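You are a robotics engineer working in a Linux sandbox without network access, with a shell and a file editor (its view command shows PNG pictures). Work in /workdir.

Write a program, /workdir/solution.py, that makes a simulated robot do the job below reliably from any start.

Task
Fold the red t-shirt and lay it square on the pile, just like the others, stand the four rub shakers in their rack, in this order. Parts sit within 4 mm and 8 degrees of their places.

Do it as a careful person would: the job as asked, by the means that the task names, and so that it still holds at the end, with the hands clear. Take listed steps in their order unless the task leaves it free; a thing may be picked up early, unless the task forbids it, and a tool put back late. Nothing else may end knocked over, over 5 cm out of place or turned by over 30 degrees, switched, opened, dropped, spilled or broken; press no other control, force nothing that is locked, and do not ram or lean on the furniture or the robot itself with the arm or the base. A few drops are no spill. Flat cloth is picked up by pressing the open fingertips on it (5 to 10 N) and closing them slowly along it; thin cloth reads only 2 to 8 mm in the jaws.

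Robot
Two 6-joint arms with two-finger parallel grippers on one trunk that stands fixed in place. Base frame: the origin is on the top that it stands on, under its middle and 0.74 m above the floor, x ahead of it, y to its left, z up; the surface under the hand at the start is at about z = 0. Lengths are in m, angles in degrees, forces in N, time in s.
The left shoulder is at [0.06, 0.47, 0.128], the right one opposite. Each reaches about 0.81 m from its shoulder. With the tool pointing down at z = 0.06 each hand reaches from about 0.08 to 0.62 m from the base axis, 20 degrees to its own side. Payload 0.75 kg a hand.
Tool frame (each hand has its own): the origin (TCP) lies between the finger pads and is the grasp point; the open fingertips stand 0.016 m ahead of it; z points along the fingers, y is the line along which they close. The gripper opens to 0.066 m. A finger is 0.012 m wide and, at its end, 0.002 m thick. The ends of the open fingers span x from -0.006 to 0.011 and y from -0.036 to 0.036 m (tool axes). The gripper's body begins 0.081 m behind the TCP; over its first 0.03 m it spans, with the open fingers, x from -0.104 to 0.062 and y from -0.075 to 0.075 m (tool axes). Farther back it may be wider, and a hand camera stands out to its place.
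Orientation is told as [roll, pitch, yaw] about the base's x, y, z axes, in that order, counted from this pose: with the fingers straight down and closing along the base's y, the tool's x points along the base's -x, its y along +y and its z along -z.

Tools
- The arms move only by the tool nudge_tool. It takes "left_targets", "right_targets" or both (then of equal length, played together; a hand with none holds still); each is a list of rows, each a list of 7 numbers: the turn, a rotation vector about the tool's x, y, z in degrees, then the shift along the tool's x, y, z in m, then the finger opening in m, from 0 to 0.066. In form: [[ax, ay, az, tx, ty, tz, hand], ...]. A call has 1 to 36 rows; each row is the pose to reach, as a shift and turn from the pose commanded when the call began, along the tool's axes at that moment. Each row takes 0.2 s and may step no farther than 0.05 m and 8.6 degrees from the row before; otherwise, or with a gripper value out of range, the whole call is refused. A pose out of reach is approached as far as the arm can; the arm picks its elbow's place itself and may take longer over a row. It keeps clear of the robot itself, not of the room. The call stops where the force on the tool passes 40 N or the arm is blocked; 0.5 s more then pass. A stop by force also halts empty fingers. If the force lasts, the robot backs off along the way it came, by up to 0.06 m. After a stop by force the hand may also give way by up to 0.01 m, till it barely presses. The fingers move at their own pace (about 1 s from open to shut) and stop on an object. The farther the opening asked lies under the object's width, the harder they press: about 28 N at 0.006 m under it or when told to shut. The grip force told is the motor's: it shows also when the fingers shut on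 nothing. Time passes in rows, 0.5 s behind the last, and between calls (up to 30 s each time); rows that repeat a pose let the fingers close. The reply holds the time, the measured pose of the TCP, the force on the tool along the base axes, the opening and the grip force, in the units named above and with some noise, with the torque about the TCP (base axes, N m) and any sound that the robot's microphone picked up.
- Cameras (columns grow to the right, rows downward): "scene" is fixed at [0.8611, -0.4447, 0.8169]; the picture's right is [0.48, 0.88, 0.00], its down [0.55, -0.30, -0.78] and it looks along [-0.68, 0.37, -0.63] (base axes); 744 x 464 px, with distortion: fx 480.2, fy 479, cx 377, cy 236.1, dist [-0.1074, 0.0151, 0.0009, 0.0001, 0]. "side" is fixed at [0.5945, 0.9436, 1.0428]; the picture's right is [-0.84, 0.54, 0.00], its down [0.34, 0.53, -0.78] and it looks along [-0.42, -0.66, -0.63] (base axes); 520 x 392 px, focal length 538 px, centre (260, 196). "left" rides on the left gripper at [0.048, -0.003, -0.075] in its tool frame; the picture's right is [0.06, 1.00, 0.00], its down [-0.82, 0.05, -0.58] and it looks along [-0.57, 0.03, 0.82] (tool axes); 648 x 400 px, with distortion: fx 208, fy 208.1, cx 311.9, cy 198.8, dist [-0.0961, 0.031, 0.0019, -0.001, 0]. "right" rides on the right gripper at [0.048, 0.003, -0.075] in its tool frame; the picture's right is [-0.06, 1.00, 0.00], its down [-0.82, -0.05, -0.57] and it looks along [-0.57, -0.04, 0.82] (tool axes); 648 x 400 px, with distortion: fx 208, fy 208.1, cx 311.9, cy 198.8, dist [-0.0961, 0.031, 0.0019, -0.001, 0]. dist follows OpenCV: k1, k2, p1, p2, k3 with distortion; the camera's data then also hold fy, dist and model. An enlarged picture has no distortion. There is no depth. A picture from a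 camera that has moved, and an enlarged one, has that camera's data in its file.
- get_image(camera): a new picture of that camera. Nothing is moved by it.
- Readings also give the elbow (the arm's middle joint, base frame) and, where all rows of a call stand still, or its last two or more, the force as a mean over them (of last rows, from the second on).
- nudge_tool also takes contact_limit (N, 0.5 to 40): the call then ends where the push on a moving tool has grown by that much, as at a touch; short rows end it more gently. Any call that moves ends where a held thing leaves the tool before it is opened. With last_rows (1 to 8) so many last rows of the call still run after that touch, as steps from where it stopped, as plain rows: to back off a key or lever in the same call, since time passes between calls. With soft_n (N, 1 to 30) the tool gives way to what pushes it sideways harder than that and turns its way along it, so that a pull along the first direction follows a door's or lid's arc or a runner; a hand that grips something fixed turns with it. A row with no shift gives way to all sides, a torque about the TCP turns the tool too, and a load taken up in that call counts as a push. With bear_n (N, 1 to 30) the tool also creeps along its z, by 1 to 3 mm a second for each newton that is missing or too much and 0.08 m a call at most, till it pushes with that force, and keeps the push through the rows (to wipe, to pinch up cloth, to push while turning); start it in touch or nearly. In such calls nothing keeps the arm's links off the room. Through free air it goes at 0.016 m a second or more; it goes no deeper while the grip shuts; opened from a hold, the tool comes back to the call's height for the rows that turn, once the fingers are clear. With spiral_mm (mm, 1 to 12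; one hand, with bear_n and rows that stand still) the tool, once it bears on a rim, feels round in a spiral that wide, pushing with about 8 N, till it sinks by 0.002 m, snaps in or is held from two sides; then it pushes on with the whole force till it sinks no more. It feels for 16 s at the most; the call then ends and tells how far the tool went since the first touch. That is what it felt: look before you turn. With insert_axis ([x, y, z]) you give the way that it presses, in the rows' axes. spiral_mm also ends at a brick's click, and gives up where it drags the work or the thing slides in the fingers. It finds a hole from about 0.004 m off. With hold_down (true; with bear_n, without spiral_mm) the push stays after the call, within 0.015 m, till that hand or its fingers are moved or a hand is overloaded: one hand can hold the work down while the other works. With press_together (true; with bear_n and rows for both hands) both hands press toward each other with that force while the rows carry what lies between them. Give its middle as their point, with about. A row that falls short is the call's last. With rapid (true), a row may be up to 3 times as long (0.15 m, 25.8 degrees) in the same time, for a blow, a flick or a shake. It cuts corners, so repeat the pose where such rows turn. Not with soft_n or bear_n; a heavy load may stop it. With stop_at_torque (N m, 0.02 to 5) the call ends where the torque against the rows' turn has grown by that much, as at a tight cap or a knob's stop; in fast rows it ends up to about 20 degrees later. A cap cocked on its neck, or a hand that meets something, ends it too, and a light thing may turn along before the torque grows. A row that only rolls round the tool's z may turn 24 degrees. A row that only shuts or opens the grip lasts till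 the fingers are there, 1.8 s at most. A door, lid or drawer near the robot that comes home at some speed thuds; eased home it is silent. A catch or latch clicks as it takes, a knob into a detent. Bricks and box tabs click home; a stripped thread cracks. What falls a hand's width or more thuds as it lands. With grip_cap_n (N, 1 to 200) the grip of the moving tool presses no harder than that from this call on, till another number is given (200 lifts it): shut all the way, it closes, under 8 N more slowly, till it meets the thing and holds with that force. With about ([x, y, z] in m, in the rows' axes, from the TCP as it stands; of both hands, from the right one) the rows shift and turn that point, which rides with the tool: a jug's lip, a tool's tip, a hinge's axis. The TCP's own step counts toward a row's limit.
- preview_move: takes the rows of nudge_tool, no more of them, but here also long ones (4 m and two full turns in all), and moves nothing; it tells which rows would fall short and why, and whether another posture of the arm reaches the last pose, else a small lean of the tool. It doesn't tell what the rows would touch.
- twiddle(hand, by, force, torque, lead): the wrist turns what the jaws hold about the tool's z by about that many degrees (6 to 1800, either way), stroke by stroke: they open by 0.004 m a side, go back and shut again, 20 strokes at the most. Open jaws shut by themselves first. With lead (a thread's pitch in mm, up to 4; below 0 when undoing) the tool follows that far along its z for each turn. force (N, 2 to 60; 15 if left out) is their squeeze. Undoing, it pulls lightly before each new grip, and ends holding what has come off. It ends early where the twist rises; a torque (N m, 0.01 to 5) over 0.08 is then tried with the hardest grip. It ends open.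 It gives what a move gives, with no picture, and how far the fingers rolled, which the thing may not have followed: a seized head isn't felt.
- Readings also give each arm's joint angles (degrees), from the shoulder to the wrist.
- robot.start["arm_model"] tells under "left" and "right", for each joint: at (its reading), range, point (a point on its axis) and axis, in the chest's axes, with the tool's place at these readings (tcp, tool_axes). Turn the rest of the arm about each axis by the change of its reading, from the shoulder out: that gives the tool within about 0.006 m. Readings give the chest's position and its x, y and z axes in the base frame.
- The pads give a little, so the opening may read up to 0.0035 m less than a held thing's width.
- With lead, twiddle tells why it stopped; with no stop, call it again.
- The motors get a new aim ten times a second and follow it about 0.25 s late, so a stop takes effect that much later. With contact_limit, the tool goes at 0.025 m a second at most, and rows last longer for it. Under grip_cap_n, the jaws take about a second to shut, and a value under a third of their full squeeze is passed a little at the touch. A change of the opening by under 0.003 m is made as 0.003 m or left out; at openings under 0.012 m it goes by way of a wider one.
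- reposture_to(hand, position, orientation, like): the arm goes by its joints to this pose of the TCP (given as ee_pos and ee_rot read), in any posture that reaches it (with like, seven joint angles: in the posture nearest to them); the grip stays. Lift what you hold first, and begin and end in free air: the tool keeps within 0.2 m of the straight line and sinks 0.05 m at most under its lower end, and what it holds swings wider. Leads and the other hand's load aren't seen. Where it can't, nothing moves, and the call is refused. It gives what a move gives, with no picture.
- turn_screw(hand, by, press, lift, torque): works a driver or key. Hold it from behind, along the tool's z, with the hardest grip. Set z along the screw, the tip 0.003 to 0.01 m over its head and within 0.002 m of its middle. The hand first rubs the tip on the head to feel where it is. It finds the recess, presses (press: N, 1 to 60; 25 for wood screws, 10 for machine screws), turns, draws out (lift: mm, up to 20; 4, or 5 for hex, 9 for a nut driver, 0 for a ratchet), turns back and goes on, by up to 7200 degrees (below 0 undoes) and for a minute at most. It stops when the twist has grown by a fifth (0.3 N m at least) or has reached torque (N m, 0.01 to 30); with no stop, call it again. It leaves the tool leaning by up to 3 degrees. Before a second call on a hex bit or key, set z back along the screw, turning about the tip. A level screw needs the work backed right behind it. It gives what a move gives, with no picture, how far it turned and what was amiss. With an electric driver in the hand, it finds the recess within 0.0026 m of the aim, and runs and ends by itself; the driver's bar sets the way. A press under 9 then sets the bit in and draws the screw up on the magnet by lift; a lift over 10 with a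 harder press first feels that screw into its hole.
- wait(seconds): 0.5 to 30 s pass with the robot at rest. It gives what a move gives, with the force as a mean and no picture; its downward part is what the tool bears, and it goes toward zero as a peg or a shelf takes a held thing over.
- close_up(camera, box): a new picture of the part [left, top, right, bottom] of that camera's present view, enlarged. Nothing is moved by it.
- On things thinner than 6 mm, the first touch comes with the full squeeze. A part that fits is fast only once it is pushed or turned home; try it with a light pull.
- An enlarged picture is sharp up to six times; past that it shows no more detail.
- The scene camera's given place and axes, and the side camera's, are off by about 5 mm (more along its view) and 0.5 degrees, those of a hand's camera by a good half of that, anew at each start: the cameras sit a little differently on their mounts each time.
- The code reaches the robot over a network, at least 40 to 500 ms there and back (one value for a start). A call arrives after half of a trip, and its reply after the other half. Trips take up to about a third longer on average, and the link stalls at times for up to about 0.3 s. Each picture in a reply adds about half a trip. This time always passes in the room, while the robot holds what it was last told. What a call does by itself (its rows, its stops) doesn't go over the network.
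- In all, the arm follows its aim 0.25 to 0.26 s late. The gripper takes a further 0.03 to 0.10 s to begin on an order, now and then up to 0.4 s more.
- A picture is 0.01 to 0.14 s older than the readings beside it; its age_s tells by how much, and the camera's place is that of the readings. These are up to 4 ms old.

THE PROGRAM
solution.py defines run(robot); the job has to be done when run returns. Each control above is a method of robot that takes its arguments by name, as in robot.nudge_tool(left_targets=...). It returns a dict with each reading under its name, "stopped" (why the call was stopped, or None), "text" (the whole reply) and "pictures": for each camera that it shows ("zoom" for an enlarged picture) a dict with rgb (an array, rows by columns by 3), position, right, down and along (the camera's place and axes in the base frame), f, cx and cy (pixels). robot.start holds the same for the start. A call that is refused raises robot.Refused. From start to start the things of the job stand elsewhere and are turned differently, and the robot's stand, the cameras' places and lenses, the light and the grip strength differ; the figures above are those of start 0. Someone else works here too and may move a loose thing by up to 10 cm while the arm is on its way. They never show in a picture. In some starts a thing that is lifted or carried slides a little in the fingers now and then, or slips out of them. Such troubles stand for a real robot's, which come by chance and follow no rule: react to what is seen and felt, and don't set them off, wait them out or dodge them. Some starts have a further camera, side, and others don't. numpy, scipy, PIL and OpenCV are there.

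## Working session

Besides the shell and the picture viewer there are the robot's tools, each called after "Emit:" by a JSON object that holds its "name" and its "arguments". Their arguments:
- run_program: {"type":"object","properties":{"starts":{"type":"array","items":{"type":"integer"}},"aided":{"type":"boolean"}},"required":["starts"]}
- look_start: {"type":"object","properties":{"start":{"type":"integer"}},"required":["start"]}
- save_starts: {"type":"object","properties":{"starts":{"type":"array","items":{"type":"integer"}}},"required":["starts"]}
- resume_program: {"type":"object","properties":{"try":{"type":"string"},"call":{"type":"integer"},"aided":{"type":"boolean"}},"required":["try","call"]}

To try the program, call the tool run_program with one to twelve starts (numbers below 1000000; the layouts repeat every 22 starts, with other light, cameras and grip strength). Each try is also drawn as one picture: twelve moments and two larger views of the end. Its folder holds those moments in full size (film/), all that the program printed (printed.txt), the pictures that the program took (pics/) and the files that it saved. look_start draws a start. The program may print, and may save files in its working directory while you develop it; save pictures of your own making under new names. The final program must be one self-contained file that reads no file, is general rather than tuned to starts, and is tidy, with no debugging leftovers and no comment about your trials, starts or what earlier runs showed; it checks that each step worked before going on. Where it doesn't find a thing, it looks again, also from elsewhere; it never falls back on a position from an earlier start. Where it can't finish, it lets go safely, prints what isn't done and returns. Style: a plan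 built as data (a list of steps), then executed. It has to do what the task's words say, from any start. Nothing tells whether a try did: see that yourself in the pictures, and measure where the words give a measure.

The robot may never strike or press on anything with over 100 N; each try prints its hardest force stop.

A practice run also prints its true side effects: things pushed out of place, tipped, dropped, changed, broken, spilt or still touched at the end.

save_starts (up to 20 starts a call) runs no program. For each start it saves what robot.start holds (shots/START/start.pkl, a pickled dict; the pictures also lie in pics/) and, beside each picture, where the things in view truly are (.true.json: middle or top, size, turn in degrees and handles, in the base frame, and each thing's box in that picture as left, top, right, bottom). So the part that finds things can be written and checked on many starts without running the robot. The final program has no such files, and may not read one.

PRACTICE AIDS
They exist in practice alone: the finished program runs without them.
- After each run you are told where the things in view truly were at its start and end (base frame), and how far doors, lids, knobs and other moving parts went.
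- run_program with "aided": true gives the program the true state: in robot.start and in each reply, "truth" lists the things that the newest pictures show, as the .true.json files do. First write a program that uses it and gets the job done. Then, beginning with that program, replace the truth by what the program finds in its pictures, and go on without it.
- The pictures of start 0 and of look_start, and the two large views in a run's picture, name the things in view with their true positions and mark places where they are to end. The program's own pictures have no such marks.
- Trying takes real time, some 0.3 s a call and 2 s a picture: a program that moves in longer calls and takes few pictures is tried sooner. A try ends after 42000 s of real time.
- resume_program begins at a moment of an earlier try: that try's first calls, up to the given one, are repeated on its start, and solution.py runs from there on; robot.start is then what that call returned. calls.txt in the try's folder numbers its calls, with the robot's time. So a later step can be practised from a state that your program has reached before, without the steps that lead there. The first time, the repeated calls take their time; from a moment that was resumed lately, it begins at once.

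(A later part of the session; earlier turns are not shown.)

```bash
cd /workdir/dev; cat a_geom.py b_arm.py i_plan.py
```

```text
"""Fold the t-shirt onto the pile, then stand the four rub shakers in their rack.

Lengths are in metres and angles in degrees, except joint angles, which are in
radians. A pose is a 4x4 matrix in the base frame. A "true" pose is a reading
corrected by the arm's error model, which is fitted from pictures at the outset.
"""
from dataclasses import dataclass
from functools import partial
from itertools import product
from typing import Callable

import cv2
import numpy as np
from scipy.spatial.transform import Rotation

X, Y, Z = np.eye(3)
HANDS = ("left", "right")
SIDE = {"left": 1, "right": -1}
FINGERS_DOWN = np.diag([-1.0, 1.0, -1.0])
FINGERTIP = 0.016          # the fingertips stand this far ahead of the TCP
WIDE_OPEN = 0.066
TRAVEL_HEIGHT = 0.17       # an empty hand clears everything on the table


class Mishap(Exception):
    """Something is not as expected; a fresh look and another try may put it right."""


# ---------------------------------------------------------------- geometry

def unit(vector):
    return np.asarray(vector, float) / (np.linalg.norm(vector) + 1e-12)


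def turn(axis, degrees):
    return Rotation.from_rotvec(np.asarray(axis, float) * np.radians(degrees)).as_matrix()


def turn_between(first, second):
    """Rotation vector, in the first pose's axes, that leads to the second pose."""
    return Rotation.from_matrix(first[:3, :3].T @ second[:3, :3]).as_rotvec(degrees=True)


def heading(degrees):
    return turn(Z, degrees) @ X


def bearing(vector):
    return float(np.degrees(np.arctan2(vector[1], vector[0])))


def gap(first, second):
    """Distance of two points as seen from above."""
    return float(np.linalg.norm(first[:2] - second[:2]))


def wrap(degrees):
    return (degrees + 180.0) % 360.0 - 180.0


def at_height(point, height):
    return np.array([point[0], point[1], height])


def pose(position, rotation):
    matrix = np.eye(4)
    matrix[:3, :3], matrix[:3, 3] = rotation, position
    return matrix


def shifted(matrix, shift):
    return pose(matrix[:3, 3] + shift, matrix[:3, :3])


def blend(first, second, share):
    rotation = first[:3, :3] @ turn(turn_between(first, second), share)
    return pose(first[:3, 3] + share * (second[:3, 3] - first[:3, 3]), rotation)


def pointing_down(yaw, lean=0.0, toward=0.0):
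    """Tool rotation with the fingers leaning from straight down toward a bearing."""
    return turn(heading(toward - 90.0), lean) @ turn(Z, yaw) @ FINGERS_DOWN


def tip_pose(tip, rotation):
    return pose(tip - FINGERTIP * rotation[:, 2], rotation)


def tip_of(matrix):
    return matrix[:3, 3] + FINGERTIP * matrix[:3, 2]


@dataclass
class Frame:
    """A place and direction on the table: u runs along the bearing, v to its left."""
    origin: np.ndarray
    yaw: float

    def point(self, u, v, z=0.0):
        return at_height(self.origin, z) + turn(Z, self.yaw) @ [u, v, 0.0]

    def local(self, points):
        return (np.asarray(points)[..., :2] - self.origin[:2]) @ turn(Z, self.yaw)[:2, :2]

    def world(self, points, z=0.0):
        flat = np.asarray(points) @ turn(Z, self.yaw)[:2, :2].T + self.origin[:2]
        return np.concatenate([flat, np.full(flat.shape[:-1] + (1,), z)], -1)

    def toward(self, other, share):
        return Frame(self.origin + share * (other.origin - self.origin), self.yaw + share * (other.yaw - self.yaw))

    def is_near(self, other, distance, degrees):
        return gap(self.origin, other.origin) < distance and abs(wrap(self.yaw - other.yaw)) < degrees


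# ---------------------------------------------------------------- one arm

class Arm:
    """Kinematics of one arm, with its sag, its friction and the error of its readings.

    The joints are: swing about the vertical, dip of the upper arm, bend of the
    elbow, roll of the forearm, pitch of the wrist and spin of the tool.
    """

    AXES = (Z, Y, Y, X, Y, X)
    TOOL = np.array([[0.0, 0.0, 1.0], [0.0, 1.0, 0.0], [-1.0, 0.0, 0.0]])
    CLEAR_SIGHT = unit([-0.11, 0.0, 0.99])                    # middle of what the fingers don't hide
    LOWEST = np.radians([-150, -175, 22, -100, 12, -168])
    HIGHEST = np.radians([150, -11, 162, 100, 120, 168])
    SAG = np.radians([0, 0.085, 0.16, 0.9, 0.3, 0])           # per N m of gravity
    FRICTION = np.radians([0.23, 0.42, 0.48, 0.1, 0.1, 0.3])
    LEANS = sorted(range(-15, 50), key=abs)                   # outward, the smallest first
    # Spread of: joint offsets, flex under gravity, camera shift, camera turn.
    ERROR_SPREAD = np.r_[np.radians([1.5, 1.5, 1.5, 3.5, 2.5, 2.5, 0.1, 0.15, 0.6, 0.5]),
                         [0.0022] * 3, np.radians([0.25] * 3)]

    def __init__(self, model, chest):
        points = np.array(model["point"])
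        self.shoulder = points[1] + chest
        self.upper = np.linalg.norm(points[3] - points[1])
        self.fore = np.linalg.norm(points[5] - points[3])
        self.hand = np.linalg.norm(np.array(model["tcp"]) - points[5])
        self.error = np.zeros(len(self.ERROR_SPREAD))
        self.mount = None            # told pose of the hand camera in the tool's frame
        self.read = None             # last reading of the TCP
        self.sent = None             # pose that the motors were last told, in readings' terms
        self.aim = None              # true pose that the arm was last sent to
        self.lag = np.zeros(6)       # side of its friction band that each joint is on
        self.grip = WIDE_OPEN

    def chain(self, joints):
        """Point and axis of each joint, and the pose of the TCP."""
        place, rotation, points, axes = self.shoulder, np.eye(3), [], []
        for axis, angle, link in zip(self.AXES, joints, (0, self.upper, self.fore, 0, 0, self.hand)):
            points.append(place)
            axes.append(rotation @ axis)
            rotation = rotation @ cv2.Rodrigues(axis * angle)[0]
            place = place + link * rotation[:, 0]
        return np.array(points), np.array(axes), pose(place, rotation @ self.TOOL)

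    def joints(self, target):
        """Joint angles, elbow up, for a pose; the arm is stretched if it is too far."""
        wrist = target[:3, 3] - self.hand * target[:3, 2] - self.shoulder
        span = np.linalg.norm(wrist)
        cosine = (span ** 2 - self.upper ** 2 - self.fore ** 2) / (2 * self.upper * self.fore)
        bend = np.arccos(np.clip(cosine, -1, 1))
        swing = np.arctan2(wrist[1], wrist[0])
        dip = -np.arcsin(wrist[2] / span) - np.arctan2(self.fore * np.sin(bend),
                                                        self.upper + self.fore * np.cos(bend))
        forearm = turn(Z, np.degrees(swing)) @ turn(Y, np.degrees(dip + bend))
        rest = forearm.T @ target[:3, :3] @ self.TOOL.T
        return np.array([swing, dip, bend, np.arctan2(rest[1, 0], -rest[2, 0]),
                         np.arccos(np.clip(rest[0, 0], -1, 1)), np.arctan2(rest[0, 1], rest[0, 2])])

    def gravity(self, joints):
        """Rough torque of the arm's weight about each joint."""
        points, axes, tool = self.chain(joints)
        weights = ((7.8, (points[1] + points[2]) / 2, 1), (6.9, (points[2] + points[4]) / 2, 2),
                   (2.0, points[4], 4), (6.9, (tool @ [-0.015, 0, -0.11, 1])[:3], 5))
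        torque = np.zeros(6)
        for weight, centre, last in weights:
            lever = centre - points[:last + 1]
            torque[:last + 1] += weight * (lever[:, 0] * axes[:last + 1, 1] - lever[:, 1] * axes[:last + 1, 0])
        return torque

    def misreading(self, joints, error=None):
        error = self.error if error is None else error
        return error[:6] + np.r_[0, error[6:10], 0] * self.gravity(joints)

    def true_pose(self, read=None, error=None):
        joints = self.joints(self.read if read is None else read)
        return self.chain(joints + self.misreading(joints, error))[2]

    def true_camera(self, told, error=None):
        """True pose of the hand camera, given the pose that came with its picture."""
        error = self.error if error is None else error
        mount = pose(self.mount[:3, 3] + error[10:13], cv2.Rodrigues(error[13:])[0] @ self.mount[:3, :3])
        return self.true_pose(told @ np.linalg.inv(self.mount), error) @ mount

    def motor_joints(self, target):
        """Joint angles that the motors must be told to bring the TCP to a true pose."""
        joints = self.joints(target)
        return joints - self.misreading(joints) - self.SAG * self.gravity(joints)

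    def reaches(self, target):
        true, told = self.joints(target), self.motor_joints(target)
        return bool(true[2] > self.LOWEST[2] and (told > self.LOWEST).all() and (told < self.HIGHEST).all())

    def outward(self, point):
        return bearing(point - self.shoulder)

    def distance(self, point):
        return gap(point, self.shoulder)

    def upright(self, tip, rotation):
        """Fingertip pose, leaning no more than it takes to be within reach."""
        for lean in self.LEANS:
            target = tip_pose(tip, turn(heading(self.outward(tip) - 90.0), lean) @ rotation)
            if self.reaches(target):
                return target
        raise Mishap(f"the place {np.round(tip, 2)} is out of reach")

    def level_jaws(self, tip, rotation):
        """Fingertip pose within reach, leaning only about the line along which the fingers close."""
        way = np.sign(np.cross(rotation[:, 1], rotation[:, 2]) @ heading(self.outward(tip)))
        for lean in self.LEANS:
            target = tip_pose(tip, rotation @ turn(Y, way * lean))
            if self.reaches(target) and self.reaches(shifted(target, 0.02 * Z)):
                return target
        raise Mishap(f"the place {np.round(tip, 2)} is out of reach")

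    def viewpoint(self, target, distance, rotation):
        """Pose from which the hand camera sees a point past the fingers, leaning as reach demands."""
        for lean in np.arange(0.0, 60.0, 2.0):
            leaning = turn(heading(self.outward(target) - 90.0), lean) @ rotation
            place = pose(target - leaning @ (distance * self.CLEAR_SIGHT + self.mount[:3, 3]), leaning)
            if self.reaches(place):
                return place
        raise Mishap(f"the place {np.round(target, 2)} cannot be looked at")


# ---------------------------------------------------------------- the robot

class Rig:
    """The robot's controls, in true base-frame poses."""

    ROWS_PER_CALL = 36
    ROW_TURN = 7.0

    def __init__(self, robot):
        self.robot = robot
        start = robot.start
        self.arms = {hand: Arm(start["arm_model"][hand], np.array(start["chest position"]))
                     for hand in HANDS}
        self.fixed_cameras = [name for name in start["pictures"] if name not in HANDS]
        self.note(start)
        for hand, arm in self.arms.items():
            arm.mount = np.linalg.inv(arm.read) @ View(start["pictures"][hand]).told
            self.resume_from_reading(hand)

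    def note(self, reply):
        self.reply = reply
        for hand, arm in self.arms.items():
            rotation = Rotation.from_euler("xyz", reply[hand + "_ee_rot"], degrees=True).as_matrix()
            arm.read = pose(reply[hand + "_ee_pos"], rotation @ FINGERS_DOWN)

    def opening(self, hand):
        return self.reply[hand + "_gripper_width"]

    def where(self, hand):
        return self.arms[hand].true_pose()

    def nearer_hand(self, point):
        return min(HANDS, key=lambda hand: self.arms[hand].distance(point))

    def look(self, camera):
        picture = self.robot.get_image(camera=camera)["pictures"][camera]
        return View(picture, self.arms.get(camera))

    def play(self, rows, **options):
        """Play rows of (true pose, opening) for each hand; False if the robot stopped early."""
        orders = {hand: self._orders(self.arms[hand], rows[hand]) for hand in rows}
        total = len(next(iter(rows.values())))
        done = 0
        while done < total:
            count = min(self._rows_that_fit(self.arms[hand], orders[hand][done:]) for hand in rows)
            targets = {hand + "_targets": [self._row(self.arms[hand], *order)
                                           for order in orders[hand][done:done + count]] for hand in rows}
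            try:
                self.note(self.robot.nudge_tool(**targets, **options))
            except self.robot.Refused as refusal:
                raise Mishap(f"a move was refused: {refusal}") from refusal
            done += count
            fell_short = any("out of reach" in key for key in self.reply)
            for hand in rows:
                arm = self.arms[hand]
                (arm.sent, arm.grip), arm.aim = orders[hand][done - 1], rows[hand][done - 1][0]
                if self.reply["stopped"] or fell_short:
                    self.resume_from_reading(hand)
            if self.reply["stopped"] or fell_short:
                return False
        return True

    @staticmethod
    def _orders(arm, rows):
        """Motor poses for rows of true poses, each joint led by its friction."""
        orders, before = [], arm.motor_joints(arm.aim)
        for target, grip in rows:
            joints = arm.motor_joints(target)
            arm.lag = np.clip(arm.lag + (joints - before) / np.radians(0.15), -1, 1)
            orders.append((arm.chain(joints + arm.lag * arm.FRICTION)[2], grip))
            before = joints
        return orders

    def _rows_that_fit(self, arm, orders):
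        for count, (target, _) in enumerate(orders[:self.ROWS_PER_CALL]):
            if np.linalg.norm(turn_between(arm.sent, target)) > 160:
                return count
        return min(len(orders), self.ROWS_PER_CALL)

    @staticmethod
    def _row(arm, target, grip):
        shift = arm.sent[:3, :3].T @ (target[:3, 3] - arm.sent[:3, 3])
        return [*turn_between(arm.sent, target).tolist(), *shift.tolist(), float(grip)]

    def resume_from_reading(self, hand):
        """Take the arm's reading as its aim, after the robot has changed the aim by itself."""
        arm = self.arms[hand]
        arm.aim = arm.true_pose()
        arm.sent = arm.chain(arm.motor_joints(arm.aim) + arm.lag * arm.FRICTION)[2]

    def rows(self, start, waypoints, step):
        """Rows for each hand along straight lines through waypoints of (pose, opening)."""
        rows = {hand: [] for hand in waypoints}
        before = dict(start)
        for leg in zip(*waypoints.values()):
            after = dict(zip(waypoints, leg))
            count = max(max(np.linalg.norm(after[hand][0][:3, 3] - before[hand][0][:3, 3]) / step,
                            np.linalg.norm(turn_between(before[hand][0], after[hand][0])) / self.ROW_TURN, 1)
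                        for hand in rows)
            for share in np.linspace(0, 1, int(np.ceil(count)) + 1)[1:]:
                for hand in rows:
                    (first, was), (second, grip) = before[hand], after[hand]
                    rows[hand].append((blend(first, second, share), was + share * (grip - was)))
            before = after
        return rows

    def follow(self, paths, step=0.03, grip=None, **options):
        """Move hands together along straight lines through their lists of poses."""
        for hand in paths:
            self.resume_from_reading(hand)
        start = {hand: (self.arms[hand].aim, self.arms[hand].grip) for hand in paths}
        waypoints = {hand: [(target, self.arms[hand].grip if grip is None else grip) for target in path]
                     for hand, path in paths.items()}
        return self.play(self.rows(start, waypoints, step), **options)

    def set_grip(self, hands, openings, **options):
        """Keep the hands still while their fingers go through a list of openings."""
        return self.play({hand: [(self.arms[hand].aim, grip) for grip in openings] for hand in hands}, **options)

    def settle(self, targets, tolerance=0.002, tries=3):
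        """Correct what friction has left between the hands and their target poses."""
        for _ in range(tries):
            off = {hand: [target] for hand, target in targets.items()
                   if np.linalg.norm(self.where(hand)[:3, 3] - target[:3, 3]) > tolerance
                   or np.linalg.norm(turn_between(self.where(hand), target)) > 1.2}
            if not off:
                return
            self.follow(off, step=0.01)

    def can_reach(self, hand, *places):
        """Ask the robot whether a hand can travel to the first of some poses and go on through the rest."""
        arm = self.arms[hand]
        try:
            rows = [self._row(arm, arm.chain(arm.motor_joints(place))[2], WIDE_OPEN)
                    for place in (*self._way_over(arm, places[0])[1:-1:4], *places)]
            return "fall short" not in self.robot.preview_move(**{hand + "_targets": rows})["text"]
        except (Mishap, self.robot.Refused):
            return False

    def travel(self, targets, grip):
        """Take empty hands over everything on the table to their target poses."""
        paths = {hand: self.even_steps(self._way_over(self.arms[hand], target)) for hand, target in targets.items()}
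        longest = max(map(len, paths.values()))
        paths = {hand: path + path[-1:] * (longest - len(path)) for hand, path in paths.items()}
        if not self.follow(paths, step=0.04, grip=grip) and any(
                np.linalg.norm((self.where(hand) - target)[:3, 3]) > 0.02 for hand, target in targets.items()):
            raise Mishap(f"a move was cut short: {self.reply['stopped'] or 'out of reach'}")

    def rest(self, *hands):
        """Take hands up and back, each in front of its own shoulder."""
        places = {hand: pose(at_height(self.arms[hand].shoulder + 0.25 * X, 0.3), FINGERS_DOWN) for hand in hands}
        away = {hand: place for hand, place in places.items() if not np.allclose(self.arms[hand].aim, place)}
        if away:
            self.travel(away, grip=WIDE_OPEN)

    def make_room_for(self, hand):
        self.rest(*(other for other in HANDS if other != hand))

    def let_go(self):
        """Set down whatever a hand still holds, open both and take them away."""
        for hand, arm in self.arms.items():
            if arm.grip == 0 and self.opening(hand) > 0.02:
                here = self.where(hand)
                self.follow({hand: [shifted(here, (0.02 - here[2, 3]) * Z)]}, step=0.004, contact_limit=7)
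            if arm.grip == 0:
                self.resume_from_reading(hand)
                self.set_grip([hand], [WIDE_OPEN])
        self.rest(*HANDS)

    @staticmethod
    def _way_over(arm, target):
        """Poses that rise to a clear height, swing over by the joints and come down to a target."""
        ends = [end if tip_of(end)[2] >= TRAVEL_HEIGHT
                else arm.upright(at_height(tip_of(end), TRAVEL_HEIGHT), end[:3, :3])
                for end in (arm.true_pose(), target)]
        over = np.linspace(*map(arm.joints, ends), 25)
        return [arm.true_pose(), *(arm.chain(joints)[2] for joints in over), target]

    def even_steps(self, path):
        """The same path, in as few poses as the limits of a row allow."""
        effort = np.cumsum([0] + [max(np.linalg.norm(b[:3, 3] - a[:3, 3]) / 0.036,
                                      np.linalg.norm(turn_between(a, b)) / (self.ROW_TURN - 0.3), 1e-6)
                                  for a, b in zip(path, path[1:])])
        marks = np.interp(np.linspace(0, effort[-1], int(effort[-1]) + 2)[1:], effort, np.arange(len(path)))
        legs = np.minimum(marks.astype(int), len(path) - 2)
        return [blend(path[leg], path[leg + 1], mark - leg) for leg, mark in zip(legs, marks)]




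# ---------------------------------------------------------------- the plan

@dataclass
class Step:
    name: str
    is_done: Callable          # looks, and tells whether the step's aim is reached
    act: Callable              # works toward that aim
    look_again: Callable       # frees the hands and finds things anew after a mishap
    tries: int = 5


def execute(step):
    """Look and act in turn till the step is seen to be done; False if it never is."""
    upset = False
    for tries_left in range(step.tries, -1, -1):
        try:
            if upset:
                step.look_again()
            upset = False
            if step.is_done():
                return True
            if tries_left:
                step.act()
        except Mishap as mishap:
            print(f"{step.name}: {mishap}")
            upset = True
    return False


def run(robot):
    rig = Rig(robot)
    table = Table(rig)
    pile = PileWork(rig, table)
    shirt = ShirtWork(rig, table, pile)
    shakers = ShakerWork(rig, table, shirt.in_the_way)
    put_pile_back = Step("push the pile back to its place", pile.is_home, pile.push_back, pile.look_again, 8)
    plan = [
        Step("find the shirt", shirt.is_found, shirt.find, rig.let_go, 3),
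        Step("find the pile, the rack and the shakers", table.is_known, table.survey, rig.let_go, 3),
        Step("stand the shakers out of the way", shakers.are_clear, shakers.clear_one, shakers.look_again, 12),
        *(Step(f"fold the shirt's {hand} side in", partial(shirt.side_is_in, hand), partial(shirt.fold_side, hand),
               shirt.look_again) for hand in HANDS),
        Step("fold the shirt in half", shirt.is_halved, shirt.fold_in_half, shirt.look_again),
        Step("turn the shirt round", shirt.is_turned, shirt.turn_round, shirt.look_again),
        Step("slide the pile to the shirt", pile.is_fetched, pile.fetch, pile.look_again),
        Step("lay the shirt on the pile", shirt.is_laid, shirt.lay_on_pile, shirt.look_again),
        put_pile_back,
        Step("stand the shakers in the rack", shakers.are_racked, shakers.advance_one, shakers.look_again, 18),
    ]
    while plan and execute(plan[0]):
        plan.pop(0)
    if pile.home and put_pile_back in plan[1:] and execute(put_pile_back):
        plan.remove(put_pile_back)
    try:
        rig.let_go()
    except Mishap as mishap:
        print(f"Not done: take the hands away ({mishap})")
    for line in [f"Not done: {step.name}" for step in plan] + [f"Not neat: {fault}" for fault in shirt.faults]:
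        print(line)
```

```bash
cd /workdir/dev; cat c_view.py d_cal.py f_find.py
```

```text
# ---------------------------------------------------------------- pictures

OUT_OF_SIGHT = -1000.0     # pixel coordinate of a point that a camera does not face


class View:
    """One picture with its camera, and its colours measured against the table's."""

    def __init__(self, picture, arm=None):
        self.arm = arm
        self.rgb = np.asarray(picture["rgb"])
        axes = np.array([picture["right"], picture["down"], picture["along"]], float).T
        self.told = pose(picture["position"], Rotation.from_matrix(axes).as_matrix())
        self.focal = np.array([picture["f"], picture.get("fy") or picture["f"]], float)
        self.centre = np.array([picture["cx"], picture["cy"]], float) - 0.5
        self.lens = np.array(picture.get("dist") if picture.get("dist") is not None else np.zeros(5), float)
        self.pose = arm.true_camera(self.told) if arm else self.told
        self.colour = cv2.GaussianBlur(self.rgb.astype(np.float32), (0, 0), 0.8) + 2
        relative = np.log(self.colour / self._table_colour())
        self.light = relative[..., 1]
        self.redness = relative[..., 0] - relative[..., 1]
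        self.blueness = relative[..., 2] - relative[..., 1]
        self.warmth = np.exp(self.light) * (np.exp(self.redness) - 0.75 * np.exp(self.blueness))
        self.kinds = np.stack([self.orange(), self.black(), self.table(), self.red()], -1).astype(np.float32)

    def _table_colour(self):
        """The commonest bright, pale colour where the camera looks at the table's plane."""
        grid = np.stack(np.meshgrid(np.arange(-0.1, 0.5, 0.008), np.arange(-0.7, 0.7, 0.008), [0.0]), -1)
        seen = self.sample(self.colour, grid[:, :, 0]).reshape(-1, 3)
        seen = seen[np.isfinite(seen[:, 0])]
        for pixels in (seen, self.colour.reshape(-1, 3)[::17]):
            pale = pixels[(pixels[:, 0] < 1.28 * pixels[:, 1]) & (pixels[:, 1] > 75)]
            if len(pale) > 30:
                return np.median(pale[pale[:, 1] >= np.percentile(pale[:, 1], 35)], 0)
        return np.array([165.0, 153.0, 132.0], np.float32)

    def project(self, points):
        """Pixels of base-frame points."""
        local = (np.asarray(points) - self.pose[:3, 3]) @ self.pose[:3, :3]
        x, y = np.moveaxis(local[..., :2] / np.maximum(local[..., 2:], 1e-4), -1, 0)
        k1, k2, p1, p2, k3 = self.lens
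        square = np.minimum(x * x + y * y, 5.0)
        radial = 1 + square * (k1 + square * (k2 + square * k3))
        bent = np.stack([x * radial + 2 * p1 * x * y + p2 * (square + 2 * x * x),
                         y * radial + 2 * p2 * x * y + p1 * (square + 2 * y * y)], -1)
        return np.where((square < 5.0)[..., None], bent * self.focal + self.centre, OUT_OF_SIGHT)

    def rays(self, pixels):
        """Directions, in the camera's axes and of depth 1, through pixels."""
        bent = (np.asarray(pixels, float) - self.centre) / self.focal
        k1, k2, p1, p2, k3 = self.lens
        x, y = bent.T
        for _ in range(12):
            square = x * x + y * y
            radial = 1 + square * (k1 + square * (k2 + square * k3))
            x, y = ((bent[:, 0] - 2 * p1 * x * y - p2 * (square + 2 * x * x)) / radial,
                    (bent[:, 1] - 2 * p2 * x * y - p1 * (square + 2 * y * y)) / radial)
        return np.stack([x, y, np.ones(len(x))], -1)

    def on_plane(self, rays, height):
        """Where rays meet a level plane, and at what depth."""
        directions = rays @ self.pose[:3, :3].T
        depth = (height - self.pose[2, 3]) / np.minimum(directions[:, 2], -0.02)
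        return self.pose[:3, 3] + directions * depth[:, None], depth

    def sample(self, image, points):
        """Values of an image at a two-dimensional array of points; NaN out of sight."""
        pixels = self.project(points).astype(np.float32)
        return cv2.remap(np.asarray(image, np.float32), pixels[..., 0], pixels[..., 1], cv2.INTER_LINEAR,
                         borderMode=cv2.BORDER_CONSTANT, borderValue=(np.nan,) * 4)

    def red(self):
        return (self.redness > 0.33) & (self.blueness > -0.13) & (self.colour[..., 0] > 35)

    def cloth(self):
        return self.red() | self.yellow()

    def brown(self):
        return (self.redness > 0.12) & (self.blueness < -0.05 - 0.13 * self.redness) & (self.light < -0.35)

    def orange(self):
        return self.brown() & (self.redness > 0.31)

    def yellow(self):
        return (self.redness > 0.05) & (self.blueness < -0.45) & (self.light > -0.3)

    def dark(self):
        return (self.redness < 0.14) & (self.light < np.where(self.blueness > 0.07, -0.3, -0.6))

    def black(self):
        """Dark by its own colour, unlike wood in deep shade."""
        return self.dark() & (self.warmth < 0.09)

    def table(self):
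        return (abs(self.redness) < 0.14) & (self.blueness > -0.15) & (self.light > -0.55) & ~self.dark()

    def outline(self, inside, contrast, outside):
        """Sub-pixel points where one region borders on another; the contrast is high inside."""
        inside = cv2.morphologyEx(inside.astype(np.uint8), cv2.MORPH_OPEN, np.ones((3, 3)))
        contours = [c[::2, 0] for c in cv2.findContours(inside, cv2.RETR_LIST, cv2.CHAIN_APPROX_NONE)[0]
                    if len(c) > 40]
        if not contours:
            return np.zeros((0, 2))
        points = np.vstack(contours)
        slope = np.gradient(cv2.GaussianBlur(inside.astype(np.float32), (0, 0), 1.5))
        normals = -np.stack([slope[axis][points[:, 1], points[:, 0]] for axis in (1, 0)], -1)
        normals /= np.linalg.norm(normals, axis=1, keepdims=True) + 1e-9
        across = (points[:, None] + np.arange(-4, 4.1, 0.5)[:, None] * normals[:, None]).astype(np.float32)
        profile, within, beyond = (cv2.remap(image.astype(np.float32), across[..., 0], across[..., 1], cv2.INTER_LINEAR)
                                   for image in (contrast, inside, outside))
        drop = profile[:, :1] - profile[:, -1:]
        edge = 0.5 * np.clip((profile - profile[:, -1:]) / np.maximum(drop, 1e-3), 0, 1).sum(1) - 3.65
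        good = (within[:, 0] > 0.9) & (beyond[:, -1] > 0.9) & (drop[:, 0] > 8)
        return (points + edge[:, None] * normals)[good]


# ---------------------------------------------------------------- the flat shirt, and calibration on it

# Half of the garment's pattern: u runs from the back of the neck to the hem, v across.
HALF_PATTERN = np.array([
    (-0.0015, 0.0), (-0.0025, 0.0147), (-0.0047, 0.0263), (-0.0083, 0.0377), (-0.0142, 0.0464),
    (-0.0149, 0.0513), (-0.0049, 0.0619), (0.0204, 0.1221), (0.0315, 0.1486), (0.0527, 0.189),
    (0.0842, 0.2408), (0.1695, 0.1868), (0.152, 0.1505), (0.3861, 0.1497)])
PATTERN = np.vstack([HALF_PATTERN, (HALF_PATTERN * [1, -1])[:0:-1]])
CLOTH_HEIGHT = 0.003


def to_outline(points, corners):
    """Signed distance of points from a polygon (positive outside), and its normals there."""
    sides = np.roll(corners, -1, 0) - corners
    normals = np.stack([-sides[:, 1], sides[:, 0]], -1) / np.linalg.norm(sides, axis=1, keepdims=True)
    offsets = points[:, None] - corners
    offsets = offsets - np.clip((offsets * sides).sum(2) / (sides ** 2).sum(1), 0, 1)[..., None] * sides
    outward = (offsets * normals).sum(2)
    nearest = (np.linalg.norm(offsets, axis=2) - 1e-6 * abs(outward)).argmin(1)
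    each = np.arange(len(points))
    return np.linalg.norm(offsets[each, nearest], axis=1) * np.sign(outward[each, nearest]), normals[nearest]


def rectangle(length, width):
    return np.array([(-1, -1), (-1, 1), (1, 1), (1, -1)]) * [length / 2, width / 2]


def spot(views, colour, corners, height, wanted=lambda points: 1.0, yaw=0.0):
    """Rough frame of a flat thing, by laying its outline over what has its colour; or None."""
    cell = 0.008
    xs, ys = np.arange(-0.1, 0.7, cell), np.arange(-0.7, 0.7, cell)
    grid = np.stack(np.meshgrid(xs, ys, [height], indexing="ij"), -1)[:, :, 0]
    weights = np.array([0.4 if view.arm else 1.0 for view in views])
    votes = sum(np.nan_to_num(view.sample(1.0 * colour(view) - view.table(), grid)) * weight
                for view, weight in zip(views, weights / min(weights.sum(), 1)))
    votes = (np.clip(votes, -1, 1) * wanted(grid)).astype(np.float32)
    span = np.arange(-40, 41) * cell
    around = np.stack(np.meshgrid(span, span, indexing="ij"), -1)
    middle = (corners.min(0) + corners.max(0)) / 2
    best = (0.0, None)
    for angle in yaw + np.arange(-45.0, 46.0, 3.0):
        distance = to_outline(Frame(np.zeros(3), angle).local(around).reshape(-1, 2) + middle, corners)[0]
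        stencil = np.where(distance < 0, 1.0, np.where(distance < 0.04, -1.0, 0.0)).reshape(around.shape[:2])
        match = cv2.filter2D(votes, -1, stencil.astype(np.float32), borderType=cv2.BORDER_CONSTANT)
        row, column = np.unravel_index(match.argmax(), match.shape)
        if match[row, column] / abs(stencil).sum() > best[0]:
            origin = Frame(grid[row, column], angle).point(*-middle)
            best = (match[row, column] / abs(stencil).sum(), Frame(origin, angle))
    return best[1] if best[0] > 0.3 else None


def cloth_rays(view, seeds, hidden=(), ground=View.table):
    """Rays through the points where the piece of cloth that covers some seed points borders on a ground.
    The part of the picture that the hidden points span is left out."""
    cloth = cv2.morphologyEx(view.cloth().astype(np.uint8), cv2.MORPH_OPEN, np.ones((3, 3)))
    span = view.project(np.reshape(hidden, (-1, 3))).astype(np.int32)
    span = span[span[:, 0] > OUT_OF_SIGHT]
    if len(span):
        cv2.fillConvexPoly(cloth, cv2.convexHull(span), 0)
    pieces = [contour for contour in cv2.findContours(cloth, cv2.RETR_EXTERNAL, cv2.CHAIN_APPROX_SIMPLE)[0]
              if any(cv2.pointPolygonTest(contour, pixel, False) > 0 for pixel in view.project(seeds).tolist())]
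    piece = cv2.drawContours(np.zeros_like(cloth), pieces, -1, 1, cv2.FILLED)
    return view.rays(view.outline(piece, view.colour[..., 0] - view.colour[..., 1], ground(view)))


def outline_misfit(view, rays, shirt):
    """Pixel distances of rays from the shirt's pattern, with their slopes in the camera's
    shift and turn and in the shirt's shift and turn."""
    points, depth = view.on_plane(rays, CLOTH_HEIGHT)
    distance, normals = to_outline(shirt.local(points), PATTERN)
    normals = normals @ turn(Z, shirt.yaw)[:2, :2].T
    sight = points - view.pose[:3, 3]
    planes = np.c_[normals, -(sight[:, :2] * normals).sum(1) / sight[:, 2]]
    scale = view.focal[0] / depth / np.linalg.norm((planes @ view.pose[:3, :3])[:, :2], axis=1)
    lever = points - shirt.origin
    by_shirt = -np.c_[normals, lever[:, 0] * normals[:, 1] - lever[:, 1] * normals[:, 0]]
    misfit = (distance - 0.0012 * abs(planes[:, 2])) * scale
    return misfit, np.c_[planes, np.cross(sight, planes)] * scale[:, None], by_shirt * scale[:, None]


def camera_slopes(view):
    """How a hand camera shifts and turns with each term of its arm's error."""
    slopes = []
    for nudge in np.eye(len(view.arm.error)) * 1e-4:
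        moved = view.arm.true_camera(view.told, view.arm.error + nudge)
        spin = Rotation.from_matrix(moved[:3, :3] @ view.pose[:3, :3].T).as_rotvec()
        slopes.append(np.r_[moved[:3, 3] - view.pose[:3, 3], spin] / 1e-4)
    return np.array(slopes).T


def calibrate(arms, views, shirt):
    """Fit both arms' errors and the shirt's frame to the shirt's outline in hand-camera views.

    Returns the frame and, for each arm, the share of outline points that fit.
    """
    size = len(Arm.ERROR_SPREAD)
    prior = np.diag(1 / np.r_[np.tile(Arm.ERROR_SPREAD, len(arms)), 0.05, 0.05, 0.2] ** 2)
    wobble = np.diag(1 / np.r_[[0.0006] * 3, [np.radians(0.12)] * 3] ** 2)
    sightings = []
    for view in views:
        rays = cloth_rays(view, shirt.world(PATTERN * 0.7 + [0.05, 0]))
        points, depth = view.on_plane(rays, CLOTH_HEIGHT)
        near = (to_outline(shirt.local(points), PATTERN)[0] < 0.03 + 0.15 * depth) & (depth < 0.75)
        sightings.append((view, rays[near], arms.index(view.arm), camera_slopes(view)))
    for reach in (25, 18, 12, 9, 6, 4, 3, 2, 1.5, 1, 1, 1):
        normal = prior.copy()
        pull = prior @ np.r_[np.concatenate([arm.error for arm in arms]), 0, 0, 0]
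        fitting = [[] for _ in arms]
        for view, rays, index, slopes in sightings:
            misfit, by_camera, by_shirt = outline_misfit(view, rays, shirt)
            fitting[index].extend(abs(misfit) < 2.5)
            jacobian = np.zeros((len(rays), len(prior)))
            jacobian[:, index * size:(index + 1) * size], jacobian[:, -3:] = by_camera @ slopes, by_shirt
            weight = 0.1 / reach ** 2 / (1 + (misfit / reach) ** 2) ** 2
            # Each view may be off by a little play of its own, which is eliminated here.
            coupling = jacobian.T @ (by_camera * weight[:, None])
            own = coupling @ np.linalg.inv(by_camera.T @ (by_camera * weight[:, None]) + wobble)
            normal += jacobian.T @ (jacobian * weight[:, None]) - own @ coupling.T
            pull += jacobian.T @ (weight * misfit) - own @ by_camera.T @ (weight * misfit)
        change = -np.linalg.solve(normal, pull)
        for index, arm in enumerate(arms):
            arm.error = arm.error + change[index * size:(index + 1) * size]
        shirt = Frame(shirt.origin + [change[-3], change[-2], 0], shirt.yaw + np.degrees(change[-1]))
        for view in views:
            view.pose = view.arm.true_camera(view.told)
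    return shirt, [float(np.mean(fits)) if len(fits) > 200 else 0.0 for fits in fitting]




# ---------------------------------------------------------------- finding the shakers

SHAKER_RADIUS, SHAKER_HEIGHT = 0.023, 0.092
RACK_SIDE, RACK_FLOOR, RACK_TOP, RING_PITCH, RING_RADIUS = 0.156, 0.012, 0.028, 0.08, 0.031
EDGE_BIAS = 0.7            # pixels by which blur eats into a dark thing's outline
# Spots on a shaker: along its axis, toward the camera and sideways, from its middle.
BAND_SPOTS = np.array([(0.025, 0.02, side) for side in (-0.011, 0, 0.011)])
JAR_SPOTS = np.array([(along, 0.018, side) for along in (-0.03, -0.005) for side in (-0.012, 0.012)])
CAP_SPOTS = np.array([(0.04, 0.018, -0.012), (0.04, 0.018, 0.012), (0.046, 0.01, 0), (0.046, -0.008, 0)])
BESIDE_SPOTS = np.array([(along, 0, side) for along in (-0.01, 0.025, 0.043) for side in (-0.035, 0.035)])


@dataclass(eq=False)
class Shaker:
    centre: np.ndarray
    axis: np.ndarray          # from its foot to its cap

    @property
    def stands(self):
        return self.axis[2] > 0.7

    @property
    def pose(self):
        return pose(self.centre, np.eye(3) if self.stands else turn(Z, bearing(self.axis)) @ turn(Y, 90))


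def standing_at(foot):
    return Shaker(foot + SHAKER_HEIGHT / 2 * Z, Z)


def shaker_votes(view, centres, axis):
    """How much a view looks like a shaker at each centre: from -1 to 1, and 0 where it is hidden."""
    front = view.pose[:3, 3] - centres
    front = front - np.outer(front @ axis, axis)
    front /= np.linalg.norm(front, axis=1, keepdims=True)
    axes = np.stack([np.broadcast_to(axis, front.shape), front, np.cross(axis, front)], 1)
    band, jar, cap, beside = (
        np.nan_to_num(view.sample(view.kinds, centres[:, None] + spots @ axes)).mean(1)
        for spots in (BAND_SPOTS, JAR_SPOTS, CAP_SPOTS, BESIDE_SPOTS))
    orange, black, table, red = range(4)
    alike = cap[:, black] * band[:, orange] * (jar[:, orange] + 0.7 * jar[:, table])
    apart = 0.3 + 0.7 * (beside[:, table] + beside[:, red])
    return alike * apart - 0.3 * (cap[:, table] + cap[:, red]) * (band[:, table] + band[:, red])


def spot_shakers(views, floor, known):
    """Rough places of further shakers that the views show, standing or lying, the likeliest first."""
    grid = np.stack(np.meshgrid(np.arange(-0.17, 0.56, 0.006), np.arange(-0.75, 0.75, 0.006), [0.0]), -1)[:, :, 0]
    grid[..., 2] = floor(grid)
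    found = []
    for height, odds, axes in ((SHAKER_HEIGHT / 2, 1.0, [Z]), (SHAKER_RADIUS, 0.6, map(heading, range(0, 360, 15)))):
        # Only places that lie beside something orange in two views are worth the work.
        near = sum(cv2.dilate(np.nan_to_num(view.sample(view.orange(), grid + height * Z)), np.ones((11, 11)))
                   for view in views)
        centres = (grid + height * Z)[near > 1.5][:30000]
        for axis in axes if len(centres) else ():
            votes = odds * sum(shaker_votes(view, centres, axis) for view in views)
            found += [(vote, Shaker(centre, axis)) for vote, centre in zip(votes[votes > 0.35], centres[votes > 0.35])]
    shakers = list(known)
    for _, shaker in sorted(found, key=lambda entry: -entry[0]):
        if all(gap(shaker.centre, other.centre) > 0.052 for other in shakers):
            shakers.append(shaker)
    return shakers[len(known):]


def cap_cover(view, place):
    """Share of the top of the cap that looks black, as it does if a shaker has this pose."""
    spots = np.array([[radius * heading(angle) + SHAKER_HEIGHT / 2 * Z for angle in range(0, 360, 10)]
                      for radius in (0.01, 0.016, 0.02)])
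    return float(np.nan_to_num(view.sample(view.black(), spots @ place[:3, :3].T + place[:3, 3])).mean())


def solid_distance(excess):
    """Signed distance from a solid, given by how much points pass its bounds along each of its axes."""
    return np.minimum(excess.max(0), 0) + np.linalg.norm(np.maximum(excess, 0), axis=0)


def to_cylinder(points, radius=SHAKER_RADIUS, height=SHAKER_HEIGHT):
    x, y, z = np.moveaxis(points, -1, 0)
    return solid_distance(np.stack([np.hypot(x, y) - radius, abs(z) - height / 2]))


def to_rack(points):
    plate = abs(points - RACK_FLOOR / 2 * Z) - [RACK_SIDE / 2, RACK_SIDE / 2, RACK_FLOOR / 2]
    ring = np.concatenate([abs(points[..., :2]) - RING_PITCH / 2, points[..., 2:] - RACK_TOP / 2], -1)
    return np.minimum(solid_distance(np.moveaxis(plate, -1, 0)), to_cylinder(ring, RING_RADIUS, RACK_TOP))


def fit_solid(view, pixels, distance_to, place, spreads, axis=Z, reach=0.015):
    """Shift a solid, and turn it about an axis, till the rays through its outline's pixels graze it.

    Returns its pose and the pixels that fit. The spreads say how far each shift and the turn may go.
    """
    rays = view.rays(pixels) @ view.pose[:3, :3].T
    rays /= np.linalg.norm(rays, axis=1, keepdims=True)
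    eye, change, fitted = view.pose[:3, 3], np.zeros(4), place
    prior = np.diag(1 / np.square(spreads))
    for share in (1, 0.6, 0.4, 0.25, 0.16, 0.1, 0.07, 0.07, 0.07):
        depths = rays @ (fitted[:3, 3] - eye)
        points = eye + rays[:, None] * (depths[:, None] + np.arange(-0.1, 0.1, 0.001))[..., None]
        local = (points - fitted[:3, 3]) @ fitted[:3, :3]
        local = local[np.arange(len(rays)), distance_to(local).argmin(1)]
        misses = distance_to(local) + EDGE_BIAS * depths / view.focal[0]
        normals = np.stack([distance_to(local + 5e-4 * way) - distance_to(local - 5e-4 * way) for way in (X, Y, Z)], -1)
        normals = normals @ fitted[:3, :3].T
        normals -= (normals * rays).sum(1, keepdims=True) * rays
        normals /= np.linalg.norm(normals, axis=1, keepdims=True) + 1e-9
        slopes = np.c_[normals, np.radians(np.cross(local @ fitted[:3, :3].T, normals) @ axis)]
        weights = 0.05 / (share * reach) ** 2 * np.maximum(1 - (misses / (2 * share * reach)) ** 2, 0) ** 2
        weighted = slopes * weights[:, None]
        change += np.linalg.solve(weighted.T @ slopes + prior, weighted.T @ misses - prior @ change)
        fitted = pose(place[:3, 3] + change[:3], turn(axis, change[3]) @ place[:3, :3])
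        near = abs(misses) < 3 * reach
        pixels, rays, misses = pixels[near], rays[near], misses[near]
    return fitted, pixels[abs(misses) < 0.1 * reach]


def fit_shaker(view, guess, height_spread=0.004):
    """Exact place of a shaker from its outline in a close view; None if too little of that shows."""
    pixels = np.vstack([view.outline(view.black(), -160 * view.warmth, ~view.black()),
                        view.outline(view.orange(), -view.colour[..., 2], view.table())])
    place, fitting = fit_solid(view, pixels, to_cylinder, guess.pose, [0.02, 0.02, height_spread, 15])
    cap = guess.centre + 0.4 * SHAKER_HEIGHT * guess.axis
    shown = len(fitting) * np.linalg.norm(cap - view.pose[:3, 3]) / (np.pi * SHAKER_RADIUS * view.focal[0])
    return Shaker(place[:3, 3], place[:3, 2]) if shown > 0.3 else None


def fit_rack(view, guess):
    """Exact frame of the rack from its outline in a close view; None if too little of that shows."""
    pixels = view.outline(view.brown(), -view.colour[..., 2], view.table())
    place, fitting = fit_solid(view, pixels, to_rack, pose(guess.origin, turn(Z, guess.yaw)), [0.015, 0.015, 0.003, 8])
    rack = Frame(place[:3, 3], bearing(place[:3, 0]))
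    seen = abs(rack.local(view.on_plane(view.rays(fitting), RACK_FLOOR)[0]))
    return rack if min((seen[:, 0] > seen[:, 1]).sum(), (seen[:, 0] < seen[:, 1]).sum()) >= 10 else None
```

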